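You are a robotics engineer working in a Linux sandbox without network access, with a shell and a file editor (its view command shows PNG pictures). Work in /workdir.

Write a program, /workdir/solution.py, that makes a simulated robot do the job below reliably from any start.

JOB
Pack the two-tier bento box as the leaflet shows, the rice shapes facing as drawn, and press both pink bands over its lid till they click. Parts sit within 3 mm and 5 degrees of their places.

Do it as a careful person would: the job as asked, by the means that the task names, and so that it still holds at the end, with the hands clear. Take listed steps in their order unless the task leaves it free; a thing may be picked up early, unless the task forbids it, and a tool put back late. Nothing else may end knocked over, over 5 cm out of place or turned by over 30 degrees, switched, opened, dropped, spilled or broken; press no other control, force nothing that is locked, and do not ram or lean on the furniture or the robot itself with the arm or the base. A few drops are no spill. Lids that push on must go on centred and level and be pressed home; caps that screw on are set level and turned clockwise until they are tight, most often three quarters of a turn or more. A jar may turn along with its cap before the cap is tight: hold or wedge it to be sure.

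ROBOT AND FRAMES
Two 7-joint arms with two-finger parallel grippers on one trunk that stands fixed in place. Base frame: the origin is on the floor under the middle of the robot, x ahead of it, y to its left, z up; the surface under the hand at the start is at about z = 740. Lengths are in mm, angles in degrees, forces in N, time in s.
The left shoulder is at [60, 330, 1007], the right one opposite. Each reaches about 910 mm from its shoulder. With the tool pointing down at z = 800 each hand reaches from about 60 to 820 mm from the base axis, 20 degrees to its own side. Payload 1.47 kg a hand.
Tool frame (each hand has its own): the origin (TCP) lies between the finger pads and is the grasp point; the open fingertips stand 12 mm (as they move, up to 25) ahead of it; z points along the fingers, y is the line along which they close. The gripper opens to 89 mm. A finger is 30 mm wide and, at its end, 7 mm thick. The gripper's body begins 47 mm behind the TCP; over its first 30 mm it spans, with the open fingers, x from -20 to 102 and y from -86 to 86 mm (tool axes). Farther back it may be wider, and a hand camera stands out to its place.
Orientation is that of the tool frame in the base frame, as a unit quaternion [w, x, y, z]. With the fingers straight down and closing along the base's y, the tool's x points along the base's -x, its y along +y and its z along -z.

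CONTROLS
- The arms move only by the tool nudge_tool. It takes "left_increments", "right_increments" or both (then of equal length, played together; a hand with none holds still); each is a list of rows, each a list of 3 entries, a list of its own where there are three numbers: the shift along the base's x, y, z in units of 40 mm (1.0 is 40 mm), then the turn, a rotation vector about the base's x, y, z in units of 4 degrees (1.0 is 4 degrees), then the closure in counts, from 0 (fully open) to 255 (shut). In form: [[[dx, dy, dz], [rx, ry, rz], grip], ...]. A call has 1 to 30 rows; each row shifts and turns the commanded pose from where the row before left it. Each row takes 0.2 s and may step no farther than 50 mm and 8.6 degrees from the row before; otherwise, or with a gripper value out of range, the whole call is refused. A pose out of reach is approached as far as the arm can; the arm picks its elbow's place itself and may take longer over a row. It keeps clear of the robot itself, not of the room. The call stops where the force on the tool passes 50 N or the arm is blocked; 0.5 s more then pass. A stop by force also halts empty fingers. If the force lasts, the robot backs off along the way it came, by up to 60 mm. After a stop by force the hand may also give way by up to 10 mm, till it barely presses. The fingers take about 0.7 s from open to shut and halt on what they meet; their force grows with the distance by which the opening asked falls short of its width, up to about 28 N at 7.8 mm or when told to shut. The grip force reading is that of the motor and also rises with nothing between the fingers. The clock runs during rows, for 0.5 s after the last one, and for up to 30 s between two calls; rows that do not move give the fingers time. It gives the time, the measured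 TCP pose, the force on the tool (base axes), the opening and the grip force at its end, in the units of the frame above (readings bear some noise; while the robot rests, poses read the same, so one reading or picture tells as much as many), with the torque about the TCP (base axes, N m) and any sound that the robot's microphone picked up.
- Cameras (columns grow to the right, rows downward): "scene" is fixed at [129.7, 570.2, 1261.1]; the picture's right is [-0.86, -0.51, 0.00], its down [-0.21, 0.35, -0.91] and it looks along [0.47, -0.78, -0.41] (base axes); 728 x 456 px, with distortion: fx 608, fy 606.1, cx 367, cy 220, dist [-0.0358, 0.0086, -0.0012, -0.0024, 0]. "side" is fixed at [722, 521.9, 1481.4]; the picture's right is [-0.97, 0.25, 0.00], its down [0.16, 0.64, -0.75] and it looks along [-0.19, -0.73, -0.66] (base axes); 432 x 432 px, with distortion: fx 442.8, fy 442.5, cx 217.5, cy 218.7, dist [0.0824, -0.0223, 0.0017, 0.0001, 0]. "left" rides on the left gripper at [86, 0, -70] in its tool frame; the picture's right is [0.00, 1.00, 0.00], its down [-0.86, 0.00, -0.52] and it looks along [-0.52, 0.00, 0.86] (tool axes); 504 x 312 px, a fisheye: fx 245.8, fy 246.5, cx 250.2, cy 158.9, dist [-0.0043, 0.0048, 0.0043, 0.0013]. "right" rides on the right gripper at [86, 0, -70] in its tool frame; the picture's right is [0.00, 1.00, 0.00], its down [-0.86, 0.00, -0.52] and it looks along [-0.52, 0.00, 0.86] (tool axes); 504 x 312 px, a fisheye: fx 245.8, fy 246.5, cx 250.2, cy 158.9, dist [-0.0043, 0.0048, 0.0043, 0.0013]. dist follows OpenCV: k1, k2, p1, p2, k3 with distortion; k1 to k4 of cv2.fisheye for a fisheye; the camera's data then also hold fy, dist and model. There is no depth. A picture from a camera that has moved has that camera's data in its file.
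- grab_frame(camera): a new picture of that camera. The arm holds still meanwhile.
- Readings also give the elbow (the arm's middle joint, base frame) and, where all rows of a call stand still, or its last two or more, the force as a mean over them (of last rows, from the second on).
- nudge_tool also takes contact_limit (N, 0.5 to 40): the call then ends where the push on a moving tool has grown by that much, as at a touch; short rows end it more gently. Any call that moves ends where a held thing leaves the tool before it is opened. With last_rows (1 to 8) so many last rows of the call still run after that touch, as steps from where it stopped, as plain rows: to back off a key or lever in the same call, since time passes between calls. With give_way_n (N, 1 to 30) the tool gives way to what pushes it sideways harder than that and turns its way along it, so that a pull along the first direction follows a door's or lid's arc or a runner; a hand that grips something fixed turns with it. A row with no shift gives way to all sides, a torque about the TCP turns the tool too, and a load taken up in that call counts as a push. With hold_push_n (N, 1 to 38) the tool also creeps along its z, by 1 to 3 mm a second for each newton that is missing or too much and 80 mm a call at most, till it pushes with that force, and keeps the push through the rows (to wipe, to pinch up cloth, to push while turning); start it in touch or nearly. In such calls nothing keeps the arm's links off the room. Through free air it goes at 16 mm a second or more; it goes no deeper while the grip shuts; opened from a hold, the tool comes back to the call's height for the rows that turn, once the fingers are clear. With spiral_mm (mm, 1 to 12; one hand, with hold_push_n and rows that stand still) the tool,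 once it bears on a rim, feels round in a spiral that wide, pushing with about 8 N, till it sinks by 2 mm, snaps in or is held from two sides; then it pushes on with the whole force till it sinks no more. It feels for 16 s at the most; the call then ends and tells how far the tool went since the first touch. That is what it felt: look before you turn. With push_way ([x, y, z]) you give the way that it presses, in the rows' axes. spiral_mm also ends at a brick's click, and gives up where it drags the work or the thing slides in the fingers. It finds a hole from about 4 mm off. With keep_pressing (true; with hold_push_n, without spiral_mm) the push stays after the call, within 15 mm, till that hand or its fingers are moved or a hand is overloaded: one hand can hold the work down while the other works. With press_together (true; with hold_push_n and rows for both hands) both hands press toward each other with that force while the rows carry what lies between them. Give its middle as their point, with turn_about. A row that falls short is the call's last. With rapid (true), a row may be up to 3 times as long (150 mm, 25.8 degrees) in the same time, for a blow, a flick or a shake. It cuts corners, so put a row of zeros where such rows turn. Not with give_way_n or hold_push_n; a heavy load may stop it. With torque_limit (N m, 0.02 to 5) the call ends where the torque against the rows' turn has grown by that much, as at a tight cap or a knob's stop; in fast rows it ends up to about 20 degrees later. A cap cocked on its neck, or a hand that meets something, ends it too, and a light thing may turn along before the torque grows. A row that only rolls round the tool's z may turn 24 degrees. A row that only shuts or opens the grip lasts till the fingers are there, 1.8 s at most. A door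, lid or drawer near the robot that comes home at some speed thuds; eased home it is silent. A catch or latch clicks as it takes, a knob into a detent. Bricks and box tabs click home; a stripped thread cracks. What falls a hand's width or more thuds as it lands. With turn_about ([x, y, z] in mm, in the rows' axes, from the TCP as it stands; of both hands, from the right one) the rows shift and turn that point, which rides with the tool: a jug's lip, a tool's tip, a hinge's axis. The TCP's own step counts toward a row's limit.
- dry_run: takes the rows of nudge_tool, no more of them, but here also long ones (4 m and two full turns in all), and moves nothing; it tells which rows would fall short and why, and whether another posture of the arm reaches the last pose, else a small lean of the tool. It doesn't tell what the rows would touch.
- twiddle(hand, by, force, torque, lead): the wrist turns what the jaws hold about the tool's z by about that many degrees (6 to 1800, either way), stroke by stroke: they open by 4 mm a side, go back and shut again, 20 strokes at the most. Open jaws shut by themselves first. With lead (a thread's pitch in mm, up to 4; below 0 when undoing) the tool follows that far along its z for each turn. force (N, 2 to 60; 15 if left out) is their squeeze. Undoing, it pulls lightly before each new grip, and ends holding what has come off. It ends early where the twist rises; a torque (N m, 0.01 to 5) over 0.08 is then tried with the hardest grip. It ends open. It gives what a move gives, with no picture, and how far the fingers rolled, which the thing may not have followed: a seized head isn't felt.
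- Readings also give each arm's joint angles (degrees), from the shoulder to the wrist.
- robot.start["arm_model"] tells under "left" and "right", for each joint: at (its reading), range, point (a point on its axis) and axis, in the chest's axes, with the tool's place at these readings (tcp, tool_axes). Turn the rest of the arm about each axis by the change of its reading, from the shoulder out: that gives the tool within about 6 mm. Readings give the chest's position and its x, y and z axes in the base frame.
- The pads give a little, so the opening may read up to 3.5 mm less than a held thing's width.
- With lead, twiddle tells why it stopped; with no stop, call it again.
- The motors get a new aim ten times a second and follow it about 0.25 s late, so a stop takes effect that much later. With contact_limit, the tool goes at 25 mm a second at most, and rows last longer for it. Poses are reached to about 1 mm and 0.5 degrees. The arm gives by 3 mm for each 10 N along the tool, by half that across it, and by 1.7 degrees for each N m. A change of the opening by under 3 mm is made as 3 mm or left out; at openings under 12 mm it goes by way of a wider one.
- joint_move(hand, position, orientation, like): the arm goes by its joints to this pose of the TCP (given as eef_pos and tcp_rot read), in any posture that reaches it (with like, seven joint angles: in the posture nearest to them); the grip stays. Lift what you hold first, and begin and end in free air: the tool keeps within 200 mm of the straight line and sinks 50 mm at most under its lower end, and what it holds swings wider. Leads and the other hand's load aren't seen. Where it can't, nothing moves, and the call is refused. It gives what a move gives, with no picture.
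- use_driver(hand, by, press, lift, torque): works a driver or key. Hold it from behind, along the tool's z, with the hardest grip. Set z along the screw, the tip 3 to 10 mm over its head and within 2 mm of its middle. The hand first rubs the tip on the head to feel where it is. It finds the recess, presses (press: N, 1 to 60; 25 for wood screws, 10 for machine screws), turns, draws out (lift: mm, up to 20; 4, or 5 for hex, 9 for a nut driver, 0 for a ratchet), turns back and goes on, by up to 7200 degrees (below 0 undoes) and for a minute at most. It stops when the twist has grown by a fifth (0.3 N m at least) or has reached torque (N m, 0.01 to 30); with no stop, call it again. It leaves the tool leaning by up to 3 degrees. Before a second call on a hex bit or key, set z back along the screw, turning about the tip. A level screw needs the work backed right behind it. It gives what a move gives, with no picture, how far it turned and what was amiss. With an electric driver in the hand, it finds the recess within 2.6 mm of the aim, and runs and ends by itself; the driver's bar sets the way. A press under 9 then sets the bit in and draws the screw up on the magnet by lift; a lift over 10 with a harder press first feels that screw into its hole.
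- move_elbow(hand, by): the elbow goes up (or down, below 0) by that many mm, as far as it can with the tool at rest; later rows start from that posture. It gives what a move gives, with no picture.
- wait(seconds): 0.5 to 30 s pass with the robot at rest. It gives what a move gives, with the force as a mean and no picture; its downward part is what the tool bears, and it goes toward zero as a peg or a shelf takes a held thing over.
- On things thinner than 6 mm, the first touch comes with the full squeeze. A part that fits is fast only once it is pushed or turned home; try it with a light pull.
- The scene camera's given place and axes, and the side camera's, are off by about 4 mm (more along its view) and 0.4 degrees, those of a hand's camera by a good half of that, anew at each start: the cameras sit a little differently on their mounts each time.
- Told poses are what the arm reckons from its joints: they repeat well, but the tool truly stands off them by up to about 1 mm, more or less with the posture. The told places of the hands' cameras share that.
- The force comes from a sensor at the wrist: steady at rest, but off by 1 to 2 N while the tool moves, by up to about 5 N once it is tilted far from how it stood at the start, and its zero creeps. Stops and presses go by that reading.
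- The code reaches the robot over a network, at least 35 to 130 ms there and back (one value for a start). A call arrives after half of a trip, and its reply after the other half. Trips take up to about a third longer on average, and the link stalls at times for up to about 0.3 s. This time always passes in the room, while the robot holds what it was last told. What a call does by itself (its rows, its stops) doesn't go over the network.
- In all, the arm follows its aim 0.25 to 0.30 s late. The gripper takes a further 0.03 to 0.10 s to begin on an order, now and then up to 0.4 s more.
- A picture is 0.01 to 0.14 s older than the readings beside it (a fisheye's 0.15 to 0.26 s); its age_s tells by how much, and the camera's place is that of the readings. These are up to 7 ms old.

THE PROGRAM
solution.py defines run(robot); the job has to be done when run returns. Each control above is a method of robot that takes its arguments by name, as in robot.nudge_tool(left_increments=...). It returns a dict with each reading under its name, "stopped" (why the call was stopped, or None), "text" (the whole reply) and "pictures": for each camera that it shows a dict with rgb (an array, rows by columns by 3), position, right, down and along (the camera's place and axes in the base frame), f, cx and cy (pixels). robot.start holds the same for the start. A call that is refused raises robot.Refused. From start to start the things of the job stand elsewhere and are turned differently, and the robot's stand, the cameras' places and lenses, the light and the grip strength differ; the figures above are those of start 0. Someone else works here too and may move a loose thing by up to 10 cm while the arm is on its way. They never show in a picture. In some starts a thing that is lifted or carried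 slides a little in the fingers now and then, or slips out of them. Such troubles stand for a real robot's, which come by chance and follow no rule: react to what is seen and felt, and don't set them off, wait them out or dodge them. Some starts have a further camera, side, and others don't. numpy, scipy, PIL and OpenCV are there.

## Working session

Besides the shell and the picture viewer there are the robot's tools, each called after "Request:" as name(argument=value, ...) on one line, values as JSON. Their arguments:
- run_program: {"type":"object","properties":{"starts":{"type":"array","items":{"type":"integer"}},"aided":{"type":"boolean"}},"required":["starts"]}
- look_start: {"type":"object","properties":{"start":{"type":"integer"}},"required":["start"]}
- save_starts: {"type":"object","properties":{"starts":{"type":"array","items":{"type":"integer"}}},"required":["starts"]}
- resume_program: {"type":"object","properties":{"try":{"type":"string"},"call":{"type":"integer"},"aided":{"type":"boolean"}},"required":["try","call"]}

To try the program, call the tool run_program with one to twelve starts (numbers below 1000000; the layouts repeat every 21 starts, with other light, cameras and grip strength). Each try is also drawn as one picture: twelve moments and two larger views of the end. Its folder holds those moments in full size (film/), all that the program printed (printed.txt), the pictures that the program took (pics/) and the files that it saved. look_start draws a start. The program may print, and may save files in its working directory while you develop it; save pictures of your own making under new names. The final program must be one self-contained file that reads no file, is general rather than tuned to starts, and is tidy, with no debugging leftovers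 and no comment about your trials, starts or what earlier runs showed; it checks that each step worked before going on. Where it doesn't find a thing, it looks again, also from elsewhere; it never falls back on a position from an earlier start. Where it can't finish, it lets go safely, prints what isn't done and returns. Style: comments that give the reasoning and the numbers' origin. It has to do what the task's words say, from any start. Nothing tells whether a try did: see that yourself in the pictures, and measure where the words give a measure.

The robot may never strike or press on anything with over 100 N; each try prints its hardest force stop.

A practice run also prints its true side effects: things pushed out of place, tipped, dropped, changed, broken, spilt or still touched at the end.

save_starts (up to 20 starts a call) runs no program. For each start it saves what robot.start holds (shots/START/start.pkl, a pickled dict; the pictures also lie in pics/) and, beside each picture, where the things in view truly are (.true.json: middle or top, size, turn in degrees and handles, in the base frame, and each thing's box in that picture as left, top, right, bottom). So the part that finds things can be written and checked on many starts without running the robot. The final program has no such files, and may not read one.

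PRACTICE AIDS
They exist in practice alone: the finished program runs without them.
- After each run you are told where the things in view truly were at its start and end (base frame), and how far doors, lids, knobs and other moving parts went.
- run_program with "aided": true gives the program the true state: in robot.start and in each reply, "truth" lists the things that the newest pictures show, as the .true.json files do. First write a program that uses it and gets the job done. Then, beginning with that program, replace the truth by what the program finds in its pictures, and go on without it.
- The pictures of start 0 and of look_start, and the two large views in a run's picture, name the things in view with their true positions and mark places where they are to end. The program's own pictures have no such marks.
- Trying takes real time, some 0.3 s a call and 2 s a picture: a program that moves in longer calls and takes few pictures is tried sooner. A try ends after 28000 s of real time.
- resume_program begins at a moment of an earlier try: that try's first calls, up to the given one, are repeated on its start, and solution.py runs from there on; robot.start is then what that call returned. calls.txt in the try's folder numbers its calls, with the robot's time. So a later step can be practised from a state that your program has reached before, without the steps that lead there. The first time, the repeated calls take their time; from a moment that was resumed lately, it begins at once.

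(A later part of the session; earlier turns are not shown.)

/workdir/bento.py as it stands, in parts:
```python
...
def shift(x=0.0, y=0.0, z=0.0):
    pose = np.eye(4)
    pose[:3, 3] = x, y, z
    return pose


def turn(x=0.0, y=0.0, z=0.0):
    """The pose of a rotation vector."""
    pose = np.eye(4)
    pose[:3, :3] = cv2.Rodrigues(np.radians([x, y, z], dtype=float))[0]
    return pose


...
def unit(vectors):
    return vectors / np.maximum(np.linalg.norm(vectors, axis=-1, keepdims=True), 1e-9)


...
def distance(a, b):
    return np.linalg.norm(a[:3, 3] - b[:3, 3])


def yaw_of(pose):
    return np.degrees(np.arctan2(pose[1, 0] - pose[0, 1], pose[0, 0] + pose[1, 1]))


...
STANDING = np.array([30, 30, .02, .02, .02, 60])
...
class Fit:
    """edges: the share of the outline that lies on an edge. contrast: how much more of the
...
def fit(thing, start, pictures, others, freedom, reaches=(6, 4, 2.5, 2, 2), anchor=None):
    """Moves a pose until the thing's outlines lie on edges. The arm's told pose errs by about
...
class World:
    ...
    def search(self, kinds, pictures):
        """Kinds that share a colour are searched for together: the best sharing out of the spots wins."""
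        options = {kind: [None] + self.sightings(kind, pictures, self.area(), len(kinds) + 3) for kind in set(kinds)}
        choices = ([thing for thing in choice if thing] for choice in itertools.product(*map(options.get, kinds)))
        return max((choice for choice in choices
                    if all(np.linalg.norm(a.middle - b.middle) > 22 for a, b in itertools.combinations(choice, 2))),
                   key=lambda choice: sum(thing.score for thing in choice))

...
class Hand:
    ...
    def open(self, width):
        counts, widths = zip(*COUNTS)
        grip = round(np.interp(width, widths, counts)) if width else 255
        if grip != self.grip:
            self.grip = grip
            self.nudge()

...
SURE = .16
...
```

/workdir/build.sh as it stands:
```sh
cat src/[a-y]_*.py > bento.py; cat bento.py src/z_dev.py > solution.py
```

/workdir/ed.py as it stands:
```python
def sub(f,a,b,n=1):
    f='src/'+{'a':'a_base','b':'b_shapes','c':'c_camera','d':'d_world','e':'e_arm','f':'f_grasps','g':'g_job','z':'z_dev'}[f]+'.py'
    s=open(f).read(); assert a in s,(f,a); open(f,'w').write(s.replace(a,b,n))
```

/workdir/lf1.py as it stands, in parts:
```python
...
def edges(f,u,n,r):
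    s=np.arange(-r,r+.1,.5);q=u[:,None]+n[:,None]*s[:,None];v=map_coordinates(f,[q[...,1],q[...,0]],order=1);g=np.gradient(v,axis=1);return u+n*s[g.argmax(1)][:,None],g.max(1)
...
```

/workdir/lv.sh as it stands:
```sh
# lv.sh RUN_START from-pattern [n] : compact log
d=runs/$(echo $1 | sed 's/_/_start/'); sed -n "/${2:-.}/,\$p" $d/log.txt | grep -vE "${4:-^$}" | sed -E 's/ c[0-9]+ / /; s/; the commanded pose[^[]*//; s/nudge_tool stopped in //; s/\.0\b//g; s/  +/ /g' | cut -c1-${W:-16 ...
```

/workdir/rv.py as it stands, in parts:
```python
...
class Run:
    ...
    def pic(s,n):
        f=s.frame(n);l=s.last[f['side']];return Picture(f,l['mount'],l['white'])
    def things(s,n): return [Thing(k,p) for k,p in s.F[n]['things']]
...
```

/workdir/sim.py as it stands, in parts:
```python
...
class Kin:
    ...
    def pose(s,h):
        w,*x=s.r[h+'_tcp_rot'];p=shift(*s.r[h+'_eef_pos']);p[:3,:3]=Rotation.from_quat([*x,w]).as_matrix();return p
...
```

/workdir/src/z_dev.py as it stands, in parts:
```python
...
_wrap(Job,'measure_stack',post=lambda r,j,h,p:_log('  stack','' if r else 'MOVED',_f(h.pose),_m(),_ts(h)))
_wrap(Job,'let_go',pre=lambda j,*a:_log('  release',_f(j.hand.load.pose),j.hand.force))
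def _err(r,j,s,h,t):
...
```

Request:
run_program(starts=[0,1,2,9,11,12,16,19], aided=true)

```text
start 0: the program ran to its end; ended at 151 s after 97 calls; force stops 0; side effects: bento divider0 is still touched; picture: runs/035_start0/film.png
truly, at the start (base frame, mm): bento box middle [670.0, -225.0, 763.0], turned -90.0 degrees; upper bento tier middle [762.0, 23.0, 766.0], turned 99.0 degrees; bento lid middle [794.0, -211.0, 760.0], turned -90.0 degrees; green divider middle [504.0, 0.0, 764.0], turned -82.0 degrees; green divider middle [509.0, -39.0, 764.0], turned -82.0 degrees; green divider middle [515.0, -79.0, 764.0], turned -82.0 degrees; green divider middle [520.0, -119.0, 764.0], turned -82.0 degrees; heart onigiri middle [647.0, -405.0, 762.0], turned 13.0 degrees; heart onigiri middle [379.0, -505.0, 753.0], turned -75.0 degrees; triangle onigiri middle [527.0, -314.0, 753.0], turned -70.0 degrees; orange food cup middle [371.0, -341.0, 750.0], turned 97.0 degrees; omelette roll middle [649.0, -483.0, 762.0], turned -76.0 degrees; orange food cup middle [752.0, -361.0, 759.0], turned -114.0 degrees; omelette roll middle [536.0, -462.0, 762.0], turned -120.0 degrees; cherry tomato middle [447.0, -453.0, 752.0], turned -81.0 degrees; meatball middle [743.0, -566.0, 752.0], turned -60.0 degrees
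truly, at the end (base frame, mm): bento box middle [341.0, 10.0, 763.0], turned -91.0 degrees; upper bento tier middle [762.0, 23.0, 766.0], turned 99.0 degrees; bento lid middle [794.0, -211.0, 760.0], turned -90.0 degrees; green divider middle [340.0, -10.0, 761.0], turned -91.0 degrees; green divider middle [509.0, -39.0, 764.0], turned -82.0 degrees; green divider middle [515.0, -79.0, 764.0], turned -82.0 degrees; green divider middle [520.0, -119.0, 764.0], turned -82.0 degrees; heart onigiri middle [647.0, -405.0, 762.0], turned 13.0 degrees; heart onigiri middle [379.0, -505.0, 753.0], turned -75.0 degrees; triangle onigiri middle [527.0, -314.0, 753.0], turned -70.0 degrees; orange food cup middle [371.0, -341.0, 750.0], turned 97.0 degrees; omelette roll middle [649.0, -483.0, 762.0], turned -76.0 degrees; orange food cup middle [752.0, -361.0, 759.0], turned -114.0 degrees; omelette roll middle [536.0, -462.0, 762.0], turned -120.0 degrees; cherry tomato middle [447.0, -453.0, 752.0], turned -81.0 degrees; meatball middle [743.0, -566.0, 752.0], turned -60.0 degrees
CRASH                          ^^^^^^^^^^^^^^^^
AttributeError: 'NoneType' object has no attribute 'pose'

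end 151s calls 97 pics 20 real 183

start 1: the program ran to its end; ended at 150 s after 97 calls; force stops 0; side effects: bento divider3 is still touched; picture: runs/035_start1/film.png
truly, at the start (base frame, mm): bento box middle [672.0, -107.0, 763.0], turned -90.0 degrees; upper bento tier middle [717.0, 97.0, 766.0], turned 75.0 degrees; bento lid middle [800.0, -125.0, 760.0], turned -92.0 degrees; green divider middle [564.0, 146.0, 764.0], turned -116.0 degrees; green divider middle [547.0, 110.0, 764.0], turned -116.0 degrees; green divider middle [529.0, 74.0, 764.0], turned -116.0 degrees; green divider middle [512.0, 38.0, 764.0], turned -116.0 degrees; heart onigiri middle [590.0, -464.0, 753.0], turned 21.0 degrees; heart onigiri middle [510.0, -378.0, 762.0], turned 105.0 degrees; triangle onigiri middle [444.0, -244.0, 753.0], turned 119.0 degrees; orange food cup middle [422.0, -427.0, 750.0], turned -60.0 degrees; omelette roll middle [842.0, -436.0, 758.0], turned 139.0 degrees; orange food cup middle [419.0, -340.0, 750.0], turned 128.0 degrees; omelette roll middle [616.0, -391.0, 762.0], turned 129.0 degrees; cherry tomato middle [658.0, -246.0, 752.0], turned 40.0 degrees; meatball middle [757.0, -228.0, 752.0], turned 136.0 degrees
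truly, at the end (base frame, mm): bento box middle [320.0, -40.0, 763.0], turned 90.0 degrees; upper bento tier middle [717.0, 97.0, 766.0], turned 75.0 degrees; bento lid middle [800.0, -125.0, 760.0], turned -92.0 degrees; green divider middle [564.0, 146.0, 764.0], turned -116.0 degrees; green divider middle [547.0, 110.0, 764.0], turned -116.0 degrees; green divider middle [529.0, 74.0, 764.0], turned -116.0 degrees; green divider middle [320.0, -11.0, 761.0], turned -90.0 degrees; heart onigiri middle [590.0, -464.0, 753.0], turned 21.0 degrees; heart onigiri middle [510.0, -378.0, 762.0], turned 105.0 degrees; triangle onigiri middle [444.0, -244.0, 753.0], turned 119.0 degrees; orange food cup middle [422.0, -427.0, 750.0], turned -60.0 degrees; omelette roll middle [842.0, -436.0, 758.0], turned 139.0 degrees; orange food cup middle [419.0, -340.0, 750.0], turned 128.0 degrees; omelette roll middle [616.0, -391.0, 762.0], turned 129.0 degrees; cherry tomato middle [658.0, -246.0, 752.0], turned 40.0 degrees; meatball middle [757.0, -228.0, 752.0], turned 136.0 degrees
CRASH                          ^^^^^^^^^^^^^^^^
AttributeError: 'NoneType' object has no attribute 'pose'

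end 150s calls 97 pics 20 real 181

start 2: the program ran to its end; ended at 155 s after 101 calls; force stops 0; side effects: bento divider1 is still touched; picture: runs/035_start2/film.png
truly, at the start (base frame, mm): bento box middle [669.0, -218.0, 763.0], turned -88.0 degrees; upper bento tier middle [766.0, 21.0, 766.0], turned 104.0 degrees; bento lid middle [800.0, -225.0, 760.0], turned -92.0 degrees; green divider middle [621.0, 39.0, 764.0], turned -84.0 degrees; green divider middle [625.0, -1.0, 764.0], turned -84.0 degrees; green divider middle [629.0, -41.0, 764.0], turned -84.0 degrees; green divider middle [633.0, -81.0, 764.0], turned -84.0 degrees; heart onigiri middle [538.0, -438.0, 762.0], turned 136.0 degrees; heart onigiri middle [574.0, -527.0, 762.0], turned 35.0 degrees; triangle onigiri middle [826.0, -516.0, 762.0], turned 81.0 degrees; orange food cup middle [547.0, -114.0, 750.0], turned -12.0 degrees; omelette roll middle [609.0, -421.0, 762.0], turned -57.0 degrees; orange food cup middle [654.0, -525.0, 759.0], turned -17.0 degrees; omelette roll middle [690.0, -423.0, 762.0], turned -5.0 degrees; cherry tomato middle [405.0, -381.0, 752.0], turned 85.0 degrees; meatball middle [837.0, -343.0, 753.0], turned -27.0 degrees
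truly, at the end (base frame, mm): bento box middle [340.0, -40.0, 763.0], turned -90.0 degrees; upper bento tier middle [766.0, 21.0, 766.0], turned 104.0 degrees; bento lid middle [800.0, -225.0, 760.0], turned -92.0 degrees; green divider middle [621.0, 39.0, 764.0], turned -84.0 degrees; green divider middle [340.0, -11.0, 761.0], turned 90.0 degrees; green divider middle [629.0, -41.0, 764.0], turned -84.0 degrees; green divider middle [633.0, -81.0, 764.0], turned -84.0 degrees; heart onigiri middle [538.0, -438.0, 762.0], turned 136.0 degrees; heart onigiri middle [574.0, -527.0, 762.0], turned 35.0 degrees; triangle onigiri middle [826.0, -516.0, 762.0], turned 81.0 degrees; orange food cup middle [547.0, -114.0, 750.0], turned -12.0 degrees; omelette roll middle [609.0, -421.0, 762.0], turned -57.0 degrees; orange food cup middle [654.0, -525.0, 759.0], turned -17.0 degrees; omelette roll middle [690.0, -423.0, 762.0], turned -5.0 degrees; cherry tomato middle [405.0, -381.0, 752.0], turned 85.0 degrees; meatball middle [837.0, -343.0, 753.0], turned -27.0 degrees
CRASH                          ^^^^^^^^^^^^^^^^
AttributeError: 'NoneType' object has no attribute 'pose'

end 155s calls 101 pics 20 real 192

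start 9: the program ran to its end; ended at 208 s after 139 calls; force stops 0; side effects: bento divider3 is still touched; picture: runs/035_start9/film.png
truly, at the start (base frame, mm): bento box middle [670.0, -125.0, 763.0], turned -90.0 degrees; upper bento tier middle [512.0, 61.0, 766.0], turned 81.0 degrees; bento lid middle [800.0, -125.0, 760.0], turned -92.0 degrees; green divider middle [747.0, 167.0, 764.0], turned -95.0 degrees; green divider middle [743.0, 128.0, 764.0], turned -95.0 degrees; green divider middle [740.0, 88.0, 764.0], turned -95.0 degrees; green divider middle [736.0, 48.0, 764.0], turned -95.0 degrees; heart onigiri middle [523.0, -317.0, 762.0], turned 168.0 degrees; heart onigiri middle [690.0, -466.0, 753.0], turned 21.0 degrees; triangle onigiri middle [384.0, -293.0, 753.0], turned 124.0 degrees; orange food cup middle [394.0, -132.0, 750.0], turned 8.0 degrees; omelette roll middle [776.0, -325.0, 762.0], turned -1.0 degrees; orange food cup middle [772.0, -436.0, 759.0], turned 3.0 degrees; omelette roll middle [700.0, -391.0, 762.0], turned 53.0 degrees; cherry tomato middle [827.0, -270.0, 761.0], turned -150.0 degrees; meatball middle [462.0, -379.0, 752.0], turned -111.0 degrees
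truly, at the end (base frame, mm): bento box middle [306.0, 22.0, 763.0], turned 91.0 degrees; upper bento tier middle [512.0, 61.0, 766.0], turned 81.0 degrees; bento lid middle [800.0, -125.0, 760.0], turned -92.0 degrees; green divider middle [747.0, 172.0, 764.0], turned -95.0 degrees; green divider middle [743.0, 132.0, 764.0], turned -95.0 degrees; green divider middle [740.0, 92.0, 764.0], turned -95.0 degrees; green divider middle [305.0, 50.0, 761.0], turned 91.0 degrees; heart onigiri middle [523.0, -317.0, 762.0], turned 168.0 degrees; heart onigiri middle [690.0, -466.0, 753.0], turned 21.0 degrees; triangle onigiri middle [384.0, -293.0, 753.0], turned 124.0 degrees; orange food cup middle [394.0, -132.0, 750.0], turned 8.0 degrees; omelette roll middle [776.0, -325.0, 762.0], turned -1.0 degrees; orange food cup middle [772.0, -436.0, 759.0], turned 3.0 degrees; omelette roll middle [700.0, -391.0, 762.0], turned 53.0 degrees; cherry tomato middle [827.0, -270.0, 761.0], turned -150.0 degrees; meatball middle [462.0, -379.0, 752.0], turned -111.0 degrees
CRASH                          ^^^^^^^^^^^^^^^^
AttributeError: 'NoneType' object has no attribute 'pose'

end 208s calls 139 pics 26 real 217

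start 11: the program ran to its end; ended at 152 s after 98 calls; force stops 0; side effects: bento divider3 is still touched; picture: runs/035_start11/film.png
truly, at the start (base frame, mm): bento box middle [670.0, -175.0, 763.0], turned -90.0 degrees; upper bento tier middle [676.0, 81.0, 766.0], turned -78.0 degrees; bento lid middle [800.0, -175.0, 760.0], turned -92.0 degrees; green divider middle [495.0, 47.0, 764.0], turned -99.0 degrees; green divider middle [489.0, 8.0, 764.0], turned -99.0 degrees; green divider middle [483.0, -32.0, 764.0], turned -99.0 degrees; green divider middle [477.0, -72.0, 764.0], turned -99.0 degrees; heart onigiri middle [476.0, -277.0, 753.0], turned 56.0 degrees; heart onigiri middle [544.0, -435.0, 762.0], turned 84.0 degrees; triangle onigiri middle [357.0, -317.0, 753.0], turned 28.0 degrees; orange food cup middle [652.0, -314.0, 759.0], turned 131.0 degrees; omelette roll middle [678.0, -522.0, 753.0], turned -64.0 degrees; orange food cup middle [566.0, -347.0, 759.0], turned -102.0 degrees; omelette roll middle [385.0, -468.0, 753.0], turned -33.0 degrees; cherry tomato middle [591.0, -537.0, 752.0], turned -105.0 degrees; meatball middle [553.0, -261.0, 752.0], turned -85.0 degrees
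truly, at the end (base frame, mm): bento box middle [321.0, -47.0, 763.0], turned -90.0 degrees; upper bento tier middle [676.0, 81.0, 766.0], turned -78.0 degrees; bento lid middle [800.0, -175.0, 760.0], turned -92.0 degrees; green divider middle [495.0, 47.0, 764.0], turned -99.0 degrees; green divider middle [489.0, 8.0, 764.0], turned -99.0 degrees; green divider middle [483.0, -32.0, 764.0], turned -99.0 degrees; green divider middle [321.0, -19.0, 761.0], turned -90.0 degrees; heart onigiri middle [476.0, -277.0, 753.0], turned 56.0 degrees; heart onigiri middle [544.0, -435.0, 762.0], turned 84.0 degrees; triangle onigiri middle [357.0, -317.0, 753.0], turned 28.0 degrees; orange food cup middle [652.0, -314.0, 759.0], turned 131.0 degrees; omelette roll middle [678.0, -522.0, 753.0], turned -64.0 degrees; orange food cup middle [566.0, -347.0, 759.0], turned -102.0 degrees; omelette roll middle [385.0, -468.0, 753.0], turned -33.0 degrees; cherry tomato middle [591.0, -537.0, 752.0], turned -105.0 degrees; meatball middle [553.0, -261.0, 752.0], turned -85.0 degrees
CRASH                          ^^^^^^^^^^^^^^^^
AttributeError: 'NoneType' object has no attribute 'pose'

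end 152s calls 98 pics 20 real 182

start 12: the program ran to its end; ended at 147 s after 98 calls; force stops 0; side effects: bento divider3 is still touched; picture: runs/035_start12/film.png
truly, at the start (base frame, mm): bento box middle [464.0, 36.0, 762.0], turned -180.0 degrees; upper bento tier middle [789.0, 164.0, 766.0], turned 175.0 degrees; bento lid middle [801.0, -148.0, 760.0], turned -91.0 degrees; green divider middle [620.0, 145.0, 764.0], turned -90.0 degrees; green divider middle [620.0, 105.0, 764.0], turned -90.0 degrees; green divider middle [620.0, 65.0, 764.0], turned -90.0 degrees; green divider middle [620.0, 25.0, 764.0], turned -90.0 degrees; heart onigiri middle [561.0, -265.0, 762.0], turned -113.0 degrees; heart onigiri middle [707.0, -218.0, 753.0], turned 57.0 degrees; triangle onigiri middle [605.0, -377.0, 762.0], turned 109.0 degrees; orange food cup middle [641.0, -74.0, 750.0], turned 65.0 degrees; omelette roll middle [678.0, -147.0, 753.0], turned -118.0 degrees; orange food cup middle [652.0, -454.0, 755.0], turned -92.0 degrees; omelette roll middle [506.0, -441.0, 758.0], turned -163.0 degrees; cherry tomato middle [744.0, -416.0, 761.0], turned -71.0 degrees; meatball middle [460.0, -312.0, 752.0], turned 158.0 degrees
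truly, at the end (base frame, mm): bento box middle [341.0, -39.0, 763.0], turned 90.0 degrees; upper bento tier middle [789.0, 164.0, 766.0], turned 175.0 degrees; bento lid middle [801.0, -148.0, 760.0], turned -91.0 degrees; green divider middle [620.0, 145.0, 764.0], turned -90.0 degrees; green divider middle [620.0, 105.0, 764.0], turned -90.0 degrees; green divider middle [620.0, 65.0, 764.0], turned -90.0 degrees; green divider middle [342.0, -11.0, 761.0], turned -90.0 degrees; heart onigiri middle [561.0, -265.0, 762.0], turned -113.0 degrees; heart onigiri middle [707.0, -218.0, 753.0], turned 57.0 degrees; triangle onigiri middle [605.0, -377.0, 762.0], turned 109.0 degrees; orange food cup middle [641.0, -74.0, 750.0], turned 65.0 degrees; omelette roll middle [678.0, -147.0, 753.0], turned -118.0 degrees; orange food cup middle [652.0, -454.0, 755.0], turned -92.0 degrees; omelette roll middle [506.0, -441.0, 758.0], turned -163.0 degrees; cherry tomato middle [744.0, -416.0, 761.0], turned -71.0 degrees; meatball middle [460.0, -312.0, 752.0], turned 158.0 degrees
CRASH                          ^^^^^^^^^^^^^^^^
AttributeError: 'NoneType' object has no attribute 'pose'

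end 147s calls 98 pics 20 real 183

start 16: the program ran to its end; ended at 149 s after 101 calls; force stops 0; side effects: bento divider3 is still touched; picture: runs/035_start16/film.png
truly, at the start (base frame, mm): bento box middle [673.0, -120.0, 763.0], turned -91.0 degrees; upper bento tier middle [747.0, 95.0, 766.0], turned 93.0 degrees; bento lid middle [800.0, -125.0, 760.0], turned -92.0 degrees; green divider middle [639.0, 140.0, 764.0], turned -119.0 degrees; green divider middle [619.0, 105.0, 764.0], turned -119.0 degrees; green divider middle [600.0, 70.0, 764.0], turned -119.0 degrees; green divider middle [580.0, 35.0, 764.0], turned -119.0 degrees; heart onigiri middle [389.0, -410.0, 753.0], turned 17.0 degrees; heart onigiri middle [568.0, -230.0, 761.0], turned -62.0 degrees; triangle onigiri middle [382.0, -190.0, 753.0], turned -30.0 degrees; orange food cup middle [827.0, -389.0, 759.0], turned -18.0 degrees; omelette roll middle [692.0, -270.0, 762.0], turned 36.0 degrees; orange food cup middle [358.0, -306.0, 750.0], turned -104.0 degrees; omelette roll middle [614.0, -327.0, 762.0], turned 42.0 degrees; cherry tomato middle [554.0, -323.0, 761.0], turned -137.0 degrees; meatball middle [708.0, -461.0, 752.0], turned 166.0 degrees
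truly, at the end (base frame, mm): bento box middle [340.0, -14.0, 763.0], turned -90.0 degrees; upper bento tier middle [747.0, 95.0, 766.0], turned 93.0 degrees; bento lid middle [800.0, -125.0, 760.0], turned -92.0 degrees; green divider middle [638.0, 139.0, 764.0], turned -119.0 degrees; green divider middle [619.0, 105.0, 764.0], turned -119.0 degrees; green divider middle [599.0, 70.0, 764.0], turned -119.0 degrees; green divider middle [340.0, 14.0, 761.0], turned -90.0 degrees; heart onigiri middle [389.0, -410.0, 753.0], turned 17.0 degrees; heart onigiri middle [568.0, -230.0, 761.0], turned -62.0 degrees; triangle onigiri middle [382.0, -190.0, 753.0], turned -30.0 degrees; orange food cup middle [827.0, -389.0, 759.0], turned -18.0 degrees; omelette roll middle [692.0, -270.0, 762.0], turned 36.0 degrees; orange food cup middle [358.0, -306.0, 750.0], turned -104.0 degrees; omelette roll middle [614.0, -327.0, 762.0], turned 42.0 degrees; cherry tomato middle [554.0, -323.0, 761.0], turned -137.0 degrees; meatball middle [708.0, -461.0, 752.0], turned 166.0 degrees
CRASH                          ^^^^^^^^^^^^^^^^
AttributeError: 'NoneType' object has no attribute 'pose'

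end 149s calls 101 pics 20 real 173

start 19: the program ran to its end; ended at 197 s after 134 calls; force stops 0; side effects: bento divider1 is still touched; picture: runs/035_start19/film.png
truly, at the start (base frame, mm): bento box middle [670.0, -125.0, 763.0], turned -90.0 degrees; upper bento tier middle [768.0, 92.0, 766.0], turned -84.0 degrees; bento lid middle [800.0, -125.0, 760.0], turned -92.0 degrees; green divider middle [624.0, 165.0, 764.0], turned -83.0 degrees; green divider middle [629.0, 126.0, 764.0], turned -83.0 degrees; green divider middle [634.0, 86.0, 764.0], turned -83.0 degrees; green divider middle [639.0, 46.0, 764.0], turned -83.0 degrees; heart onigiri middle [422.0, -16.0, 753.0], turned 63.0 degrees; heart onigiri middle [504.0, -215.0, 753.0], turned 113.0 degrees; triangle onigiri middle [563.0, -21.0, 753.0], turned -92.0 degrees; orange food cup middle [408.0, -178.0, 750.0], turned 111.0 degrees; omelette roll middle [684.0, -287.0, 762.0], turned -122.0 degrees; orange food cup middle [469.0, -293.0, 750.0], turned 66.0 degrees; omelette roll middle [676.0, -463.0, 753.0], turned 102.0 degrees; cherry tomato middle [383.0, -364.0, 752.0], turned 52.0 degrees; meatball middle [857.0, -427.0, 752.0], turned -50.0 degrees
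truly, at the end (base frame, mm): bento box middle [301.0, 102.0, 763.0], turned -90.0 degrees; upper bento tier middle [768.0, 92.0, 766.0], turned -84.0 degrees; bento lid middle [800.0, -125.0, 760.0], turned -92.0 degrees; green divider middle [624.0, 165.0, 764.0], turned -83.0 degrees; green divider middle [301.0, 130.0, 761.0], turned -90.0 degrees; green divider middle [634.0, 86.0, 764.0], turned -83.0 degrees; green divider middle [639.0, 46.0, 764.0], turned -83.0 degrees; heart onigiri middle [422.0, -16.0, 753.0], turned 63.0 degrees; heart onigiri middle [504.0, -215.0, 753.0], turned 113.0 degrees; triangle onigiri middle [563.0, -21.0, 753.0], turned -92.0 degrees; orange food cup middle [408.0, -178.0, 750.0], turned 111.0 degrees; omelette roll middle [684.0, -287.0, 762.0], turned -122.0 degrees; orange food cup middle [469.0, -293.0, 750.0], turned 66.0 degrees; omelette roll middle [676.0, -463.0, 753.0], turned 102.0 degrees; cherry tomato middle [383.0, -364.0, 752.0], turned 52.0 degrees; meatball middle [857.0, -427.0, 752.0], turned -50.0 degrees
CRASH                          ^^^^^^^^^^^^^^^^
AttributeError: 'NoneType' object has no attribute 'pose'

end 197s calls 134 pics 28 real 209
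```

```bash
cd /workdir && sed -i "s/_f(j.hand.load.pose),j.hand.force/_f(j.hand.tool@j.hand.held),j.hand.force,j.hand.squeeze/" src/z_dev.py && sh build.sh && sh lv.sh 035_0 "locate box" 24; OMP_NUM_THREADS=1 python rv.py 035_0 1 2 16 20
```

```text
96s p14 locate box 669.6,-225.8,740 y90.4 t0 m0.63 | true [670, -225, 763] y-90 t0 err [-0.4 -0.8 -0.5] dy0.4
96s p14 ASIDE box
96s p14 take right 623.6,-226.2,794.6 y90.4 t0 [22 4 0 14]
103s p15 hover 672.1,-225.8,740.1 y90.2 t0 m0.22 e0.35 n49 | true [673, -174, 763] y-90 t0 err [ -0.9 -51.8 -0.4] dy0.2
105s p15 grip 4.1 26 [0.1 0.2 0.2]
112s p15 load 4.1 26.2 
115s p15 .. row 8 (right hand): touch [([293.9, -42, 794.4], [0, 0.1, -0.5])]
115s p15 release 340.1,-41.9,740.1 y89.9 t0.2 [ 0. 0.1 -0.5]
121s p16 stack 341.5,-36.1,740 y-90.3 t0 m0.15 e0.33 n56 | true [341, 10, 763] y-91 t0 err [ 0.5 -46.1 -0.5] dy0.7
121s p16 == divider (-28.3, 0, 4)
129s p18 locate divider 504.4,0.3,748 y98.2 t0 m0.63 | true [504, 0, 764] y-82 t0 err [0.4 0.3 0.5] dy0.2
129s p18 take right 504.4,0.3,794.6 y-171.8 t0 [17 4 0 12]
138s p19 hover 504.7,-0,747.8 y98.3 t0 m0.62 e0.83 n48 | true [504, 0, 764] y-82 t0 err [ 0.7 -0. 0.3] dy0.3
140s p19 grip 4.1 25.8 [-0.2 0.2 0. ]
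145s p20 stack 340.7,-38.8,740 y-90.3 t0 m0.14 e0.31 n50 | true [341, 10, 763] y-91 t0 err [ -0.3 -48.8 -0.5] dy0.7
145s p20 load 4.1 25.8 | true [340, -7, 820] y-91 t0 err [ 1.4 -0.7 -0.6] dy0.8
151s p20 .. row 13 (right hand): touch [([341.3, -10, 789.9], [-0.2, 0.3, 0.4])]
151s p20 Traceback (most recent call last):
 File "solution.py", line 1945, in run
 try: _run(_R(robot))
 ~~~~^^^^^^^^^^^
 File "solution.py", line 1854, in run
 job.persist(job.pack, step)
 ~~~~~~~~~~~^^^^^^^^^^^^^^^^
```

View /workdir/v/a.png

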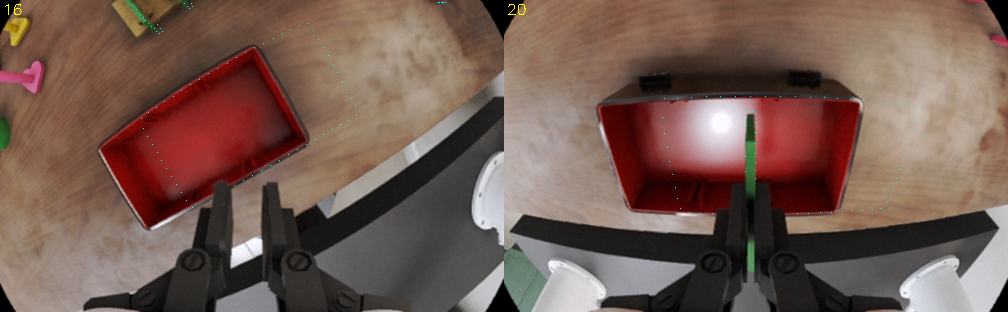

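```bash
cd /workdir && cat > p6.py <<'E'
from ed import sub
sub('c','''    thing's colour shows just inside the outline than just outside. points: how many were seen."""

    def __init__(self, pose, edges=0.0, contrast=0.0, points=0):
        self.pose, self.edges, self.contrast, self.points = pose, edges, contrast, points
''','''    thing's colour shows just inside the outline than just outside. weakest: edges, for the sides
    that fit worst; a box that was moved lengthwise still has its long sides on edges."""

    def __init__(self, pose, edges=0.0, contrast=0.0, weakest=0.0):
        self.pose, self.edges, self.weakest = pose, edges, weakest
''')
sub('c',"""    return Fit(pose, on_edge.mean(), contrast.sum() / (len(rows) + 10), len(rows))""",
"""    facing = (unit(slope[:, :2]) @ turn(z=yaw_of(pose))[:2, :2]) ** 4
    weakest = (on_edge @ facing / (facing.sum(0) + 1)).min()
    return Fit(pose, on_edge.mean(), contrast.sum() / (len(rows) + 10), weakest)""")
sub('z',"n{r.points}","w{r.weakest:.2f}")
E
python p6.py && sh build.sh && cat > t5.py <<'E'
from rv import *
import re
for s in (0,1,2,9,11,12,16,19):
    R=Run(f'035_{s}');o=[]
    for l in open(R.d+'/log.txt'):
        m=re.search(r' p(\d+) +(hover|stack) +(\S+),(\S+),(\S+) y',l)
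        if not m: continue
        n=int(m[1]);p=R.pic(n);th=R.things(n);t=min(th,key=lambda t:np.linalg.norm(t.pose[:3,3]-[float(m[i]) for i in(3,4,5)]))
        r=fit(t,t.pose,[p],th,STANDING,(8,5,3,2,2),p)
        bad=[fit(t,r.pose@shift(*d),[p],th,STANDING,(8,5,3,2,2),p) for k in(-70,-45,-25,25,45,70) for d in((k,0),(0,k))]
        bad=[b for b in bad if distance(b.pose,r.pose)>8 and b.merit>.1]
        o.append(f"{m[2][0]}:{t.kind[:3]} m{r.merit:.2f} w{r.weakest:.2f}/{max([b.weakest for b in bad],default=0):.2f}")
    print(s,' | '.join(o))
E
OMP_NUM_THREADS=1 python t5.py
```

```text
0 h:box m0.22 w0.01/0.68 | s:box m0.15 w0.01/0.75 | h:div m0.62 w0.25/0.38 | s:box m0.14 w0.00/0.56
1 h:box m0.57 w0.50/0.06 | s:box m0.52 w0.54/0.03 | h:div m0.10 w0.25/0.33 | s:box m0.60 w0.49/0.05
2 h:box m0.50 w0.58/0.04 | s:box m0.64 w0.74/0.01 | h:div m0.57 w0.33/0.50 | s:box m0.51 w0.47/0.01
9 h:box m0.58 w0.58/0.06 | s:box m0.54 w0.72/0.15 | h:div m0.58 w0.29/0.29 | h:div m0.53 w0.29/0.36 | s:box m0.48 w0.51/0.04
11 h:box m0.71 w0.78/0.04 | s:box m0.63 w0.78/0.02 | h:div m0.61 w0.22/0.28 | s:box m0.62 w0.65/0.05
12 h:box m0.47 w0.58/0.05 | s:box m0.53 w0.74/0.04 | h:div m0.62 w0.33/0.12 | s:box m0.52 w0.69/0.04
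16 h:box m0.59 w0.51/0.07 | s:box m0.55 w0.50/0.01 | h:div m0.20 w0.29/0.28 | s:box m0.58 w0.66/0.05
19 h:box m0.57 w0.65/0.05 | s:box m0.57 w0.55/0.05 | h:div m0.57 w0.23/0.16 | s:box m0.61 w0.67/0.03
```

```bash
cd /workdir && cat > p7.py <<'E'
from ed import sub
sub('c',"""        self.merit = max(contrast, 0) * edges ** .5
""","""        self.merit = max(contrast, 0) * edges ** .5
        self.all_round = weakest > .45 * edges
""")
sub('g',"found = result.merit > .7 * SURE","found = result.merit > .7 * SURE and result.all_round")
sub('g',"""        if (here.edges < .14 or distance(here.pose, thing.pose) > 9) and not thing.steady:
""","""        seen = here.edges > .14 and (here.all_round or thing.kind not in ('box', 'tier', 'lid'))
        if not (seen and distance(here.pose, thing.pose) < 9 or thing.steady):
""")
E
python p7.py && sh build.sh; grep -hE "locate divider|hover" runs/035_start{1,16,9}/log.txt | cut -c1-170; grep -hE "SETBACK|ROOM" runs/035_start*/log.txt | cut -c1-120
```

```text
100s c60 p15   hover 672.2,-108.7,740.3 y89.8 t0.0 m0.60 e0.73 n50 | true [672.0, -107.0, 763.0] y-90.0 t0 err [ 0.2 -1.7 -0.2] dy-0.2
129s c81 p18  locate divider 512.6,37.6,748.0 y64.5 t0.0 m0.73 | true [512.0, 38.0, 764.0] y-116.0 t0 err [ 0.6 -0.4  0.5] dy0.5
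137s c87 p19   hover 512.5,37.7,747.8 y64.5 t0.0 m0.10 e0.28 n47 | true [512.0, 38.0, 764.0] y-116.0 t0 err [ 0.5 -0.3  0.3] dy0.5
100s c60 p15   hover 672.6,-120.6,740.1 y89.2 t0.0 m0.58 e0.66 n50 | true [673.0, -120.0, 763.0] y-91.0 t0 err [-0.4 -0.6 -0.4] dy0.2
128s c84 p18  locate divider 579.7,33.1,748.0 y61.2 t0.0 m0.43 | true [580.0, 35.0, 764.0] y-119.0 t0 err [-0.3 -1.9  0.5] dy0.2
135s c90 p19   hover 580.1,34.2,747.8 y61.3 t0.0 m0.20 e0.36 n47 | true [580.0, 35.0, 764.0] y-119.0 t0 err [ 0.1 -0.8  0.3] dy0.3
98s c61 p15   hover 670.1,-126.2,740.1 y89.9 t0.0 m0.58 e0.64 n50 | true [670.0, -125.0, 763.0] y-90.0 t0 err [ 0.1 -1.2 -0.4] dy-0.1
131s c85 p18  locate divider 736.1,48.0,748.0 y85.0 t0.0 m0.61 | true [736.0, 48.0, 764.0] y-95.0 t0 err [ 0.1 -0.   0.5] dy0.0
150s c96 p19   hover 736.3,48.1,747.9 y85.0 t0.0 m0.58 e0.81 n48 | true [736.0, 48.0, 764.0] y-95.0 t0 err [0.3 0.1 0.4] dy-0.0
185s c122 p24  locate divider 735.1,49.6,748.0 y86.9 t0.0 m0.64 | true [735.0, 49.0, 765.0] y-93.0 t3 err [ 0.1  0.6 -0.5] dy-0.1
192s c128 p25   hover 735.3,49.7,748.0 y86.8 t0.0 m0.54 e0.72 n48 | true [735.0, 49.0, 765.0] y-93.0 t3 err [ 0.3  0.7 -0.5] dy-0.2
105s c61 p15  SETBACK something is in the way at the box m0.67 e0.83 n49
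156s c101 p19  SETBACK the left arm stopped on its way (stopped (left hand): the he m0.58 e0.81 n48
156s c102 p19  SETBACK the divider has slipped out m0.58 e0.81 n48
```

Request:
run_program(starts=[0,2,12,16], aided=true)

```text
start 0: the program ran to its end; ended at 1416 s after 1038 calls; force stops 0; side effects: none; picture: runs/036_start0/film.png
truly, at the start (base frame, mm): bento box middle [670.0, -225.0, 763.0], turned -90.0 degrees; upper bento tier middle [762.0, 23.0, 766.0], turned 99.0 degrees; bento lid middle [794.0, -211.0, 760.0], turned -90.0 degrees; green divider middle [504.0, 0.0, 764.0], turned -82.0 degrees; green divider middle [509.0, -39.0, 764.0], turned -82.0 degrees; green divider middle [515.0, -79.0, 764.0], turned -82.0 degrees; green divider middle [520.0, -119.0, 764.0], turned -82.0 degrees; heart onigiri middle [647.0, -405.0, 762.0], turned 13.0 degrees; heart onigiri middle [379.0, -505.0, 753.0], turned -75.0 degrees; triangle onigiri middle [527.0, -314.0, 753.0], turned -70.0 degrees; orange food cup middle [371.0, -341.0, 750.0], turned 97.0 degrees; omelette roll middle [649.0, -483.0, 762.0], turned -76.0 degrees; orange food cup middle [752.0, -361.0, 759.0], turned -114.0 degrees; omelette roll middle [536.0, -462.0, 762.0], turned -120.0 degrees; cherry tomato middle [447.0, -453.0, 752.0], turned -81.0 degrees; meatball middle [743.0, -566.0, 752.0], turned -60.0 degrees
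truly, at the end (base frame, mm): bento box middle [342.0, -40.0, 762.0], turned -90.0 degrees; upper bento tier middle [343.0, -40.0, 804.0], turned 90.0 degrees; bento lid middle [343.0, -40.0, 843.0], turned 90.0 degrees; green divider middle [342.0, -12.0, 760.0], turned -90.0 degrees; green divider middle [343.0, -69.0, 760.0], turned -90.0 degrees; green divider middle [343.0, -11.0, 805.0], turned -90.0 degrees; green divider middle [344.0, -68.0, 805.0], turned -90.0 degrees; heart onigiri middle [343.0, -97.0, 757.0], turned -89.0 degrees; heart onigiri middle [341.0, 17.0, 757.0], turned -90.0 degrees; triangle onigiri middle [347.0, -40.0, 757.0], turned -90.0 degrees; orange food cup middle [363.0, 17.0, 799.0], turned 7.0 degrees; omelette roll middle [322.0, -40.0, 802.0], turned -77.0 degrees; orange food cup middle [323.0, 16.0, 799.0], turned 142.0 degrees; omelette roll middle [365.0, -39.0, 802.0], turned -134.0 degrees; cherry tomato middle [322.0, 17.0, 805.0], turned -155.0 degrees; meatball middle [364.0, 17.0, 805.0], turned -89.0 degrees
Giving up: no hand can take the band.
Not packed: band.
end 1416s calls 1038 pics 173 real 1047

start 2: the program ran to its end; ended at 1388 s after 1034 calls; force stops 0; side effects: none; picture: runs/036_start2/film.png
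truly, at the start (base frame, mm): bento box middle [669.0, -218.0, 763.0], turned -88.0 degrees; upper bento tier middle [766.0, 21.0, 766.0], turned 104.0 degrees; bento lid middle [800.0, -225.0, 760.0], turned -92.0 degrees; green divider middle [621.0, 39.0, 764.0], turned -84.0 degrees; green divider middle [625.0, -1.0, 764.0], turned -84.0 degrees; green divider middle [629.0, -41.0, 764.0], turned -84.0 degrees; green divider middle [633.0, -81.0, 764.0], turned -84.0 degrees; heart onigiri middle [538.0, -438.0, 762.0], turned 136.0 degrees; heart onigiri middle [574.0, -527.0, 762.0], turned 35.0 degrees; triangle onigiri middle [826.0, -516.0, 762.0], turned 81.0 degrees; orange food cup middle [547.0, -114.0, 750.0], turned -12.0 degrees; omelette roll middle [609.0, -421.0, 762.0], turned -57.0 degrees; orange food cup middle [654.0, -525.0, 759.0], turned -17.0 degrees; omelette roll middle [690.0, -423.0, 762.0], turned -5.0 degrees; cherry tomato middle [405.0, -381.0, 752.0], turned 85.0 degrees; meatball middle [837.0, -343.0, 753.0], turned -27.0 degrees
truly, at the end (base frame, mm): bento box middle [341.0, -39.0, 762.0], turned -89.0 degrees; upper bento tier middle [341.0, -39.0, 804.0], turned 91.0 degrees; bento lid middle [341.0, -39.0, 843.0], turned 91.0 degrees; green divider middle [341.0, -10.0, 805.0], turned -89.0 degrees; green divider middle [340.0, -10.0, 760.0], turned 91.0 degrees; green divider middle [342.0, -67.0, 760.0], turned 91.0 degrees; green divider middle [341.0, -67.0, 805.0], turned 91.0 degrees; heart onigiri middle [341.0, 19.0, 757.0], turned -89.0 degrees; heart onigiri middle [341.0, -96.0, 757.0], turned -89.0 degrees; triangle onigiri middle [339.0, -35.0, 757.0], turned 30.0 degrees; orange food cup middle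 [361.0, 17.0, 799.0], turned -160.0 degrees; omelette roll middle [363.0, -39.0, 802.0], turned -41.0 degrees; orange food cup middle [320.0, 16.0, 799.0], turned -124.0 degrees; omelette roll middle [319.0, -39.0, 802.0], turned 12.0 degrees; cherry tomato middle [318.0, 18.0, 805.0], turned 56.0 degrees; meatball middle [363.0, 17.0, 806.0], turned 80.0 degrees
end 1388s calls 1034 pics 163 real 1068

start 12: the program ran to its end; ended at 1596 s after 1227 calls; force stops 0; side effects: none; picture: runs/036_start12/film.png
truly, at the start (base frame, mm): bento box middle [464.0, 36.0, 762.0], turned -180.0 degrees; upper bento tier middle [789.0, 164.0, 766.0], turned 175.0 degrees; bento lid middle [801.0, -148.0, 760.0], turned -91.0 degrees; green divider middle [620.0, 145.0, 764.0], turned -90.0 degrees; green divider middle [620.0, 105.0, 764.0], turned -90.0 degrees; green divider middle [620.0, 65.0, 764.0], turned -90.0 degrees; green divider middle [620.0, 25.0, 764.0], turned -90.0 degrees; heart onigiri middle [561.0, -265.0, 762.0], turned -113.0 degrees; heart onigiri middle [707.0, -218.0, 753.0], turned 57.0 degrees; triangle onigiri middle [605.0, -377.0, 762.0], turned 109.0 degrees; orange food cup middle [641.0, -74.0, 750.0], turned 65.0 degrees; omelette roll middle [678.0, -147.0, 753.0], turned -118.0 degrees; orange food cup middle [652.0, -454.0, 755.0], turned -92.0 degrees; omelette roll middle [506.0, -441.0, 758.0], turned -163.0 degrees; cherry tomato middle [744.0, -416.0, 761.0], turned -71.0 degrees; meatball middle [460.0, -312.0, 752.0], turned 158.0 degrees
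truly, at the end (base frame, mm): bento box middle [340.0, -39.0, 762.0], turned 90.0 degrees; upper bento tier middle [341.0, -39.0, 804.0], turned 90.0 degrees; bento lid middle [801.0, -148.0, 760.0], turned -91.0 degrees; green divider middle [342.0, -67.0, 806.0], turned -90.0 degrees; green divider middle [342.0, -10.0, 805.0], turned -90.0 degrees; green divider middle [340.0, -68.0, 760.0], turned -90.0 degrees; green divider middle [341.0, -11.0, 760.0], turned -90.0 degrees; heart onigiri middle [340.0, 17.0, 757.0], turned -90.0 degrees; heart onigiri middle [340.0, -96.0, 757.0], turned -90.0 degrees; triangle onigiri middle [339.0, -43.0, 757.0], turned 149.0 degrees; orange food cup middle [362.0, 18.0, 799.0], turned -26.0 degrees; omelette roll middle [678.0, -147.0, 753.0], turned -118.0 degrees; orange food cup middle [320.0, 16.0, 799.0], turned -33.0 degrees; omelette roll middle [506.0, -441.0, 758.0], turned -163.0 degrees; cherry tomato middle [744.0, -416.0, 761.0], turned -71.0 degrees; meatball middle [363.0, 18.0, 805.0], turned 112.0 degrees
Giving up: the meatball is not to be seen.
Not packed: meatball, tomato, roll, roll, fish cake, pot, lid, band, band.
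end 1596s calls 1227 pics 285 real 1122

start 16: the program ran to its end; ended at 1289 s after 983 calls; force stops 0; side effects: none; picture: runs/036_start16/film.png
truly, at the start (base frame, mm): bento box middle [673.0, -120.0, 763.0], turned -91.0 degrees; upper bento tier middle [747.0, 95.0, 766.0], turned 93.0 degrees; bento lid middle [800.0, -125.0, 760.0], turned -92.0 degrees; green divider middle [639.0, 140.0, 764.0], turned -119.0 degrees; green divider middle [619.0, 105.0, 764.0], turned -119.0 degrees; green divider middle [600.0, 70.0, 764.0], turned -119.0 degrees; green divider middle [580.0, 35.0, 764.0], turned -119.0 degrees; heart onigiri middle [389.0, -410.0, 753.0], turned 17.0 degrees; heart onigiri middle [568.0, -230.0, 761.0], turned -62.0 degrees; triangle onigiri middle [382.0, -190.0, 753.0], turned -30.0 degrees; orange food cup middle [827.0, -389.0, 759.0], turned -18.0 degrees; omelette roll middle [692.0, -270.0, 762.0], turned 36.0 degrees; orange food cup middle [358.0, -306.0, 750.0], turned -104.0 degrees; omelette roll middle [614.0, -327.0, 762.0], turned 42.0 degrees; cherry tomato middle [554.0, -323.0, 761.0], turned -137.0 degrees; meatball middle [708.0, -461.0, 752.0], turned 166.0 degrees
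truly, at the end (base frame, mm): bento box middle [342.0, -17.0, 762.0], turned -90.0 degrees; upper bento tier middle [342.0, -17.0, 804.0], turned 89.0 degrees; bento lid middle [341.0, -16.0, 843.0], turned -90.0 degrees; green divider middle [342.0, -46.0, 805.0], turned -91.0 degrees; green divider middle [342.0, 12.0, 805.0], turned -91.0 degrees; green divider middle [342.0, -46.0, 760.0], turned -91.0 degrees; green divider middle [343.0, 11.0, 760.0], turned -90.0 degrees; heart onigiri middle [342.0, -75.0, 757.0], turned 89.0 degrees; heart onigiri middle [342.0, 40.0, 757.0], turned -90.0 degrees; triangle onigiri middle [347.0, -16.0, 757.0], turned -91.0 degrees; orange food cup middle [321.0, 38.0, 799.0], turned -155.0 degrees; omelette roll middle [321.0, -17.0, 802.0], turned 20.0 degrees; orange food cup middle [364.0, 39.0, 799.0], turned 165.0 degrees; omelette roll middle [363.0, -17.0, 802.0], turned 86.0 degrees; cherry tomato middle [322.0, 40.0, 805.0], turned -37.0 degrees; meatball middle [366.0, 39.0, 805.0], turned 150.0 degrees
Giving up: no hand can take the band.
Not packed: band, band.
end 1289s calls 983 pics 175 real 945
```

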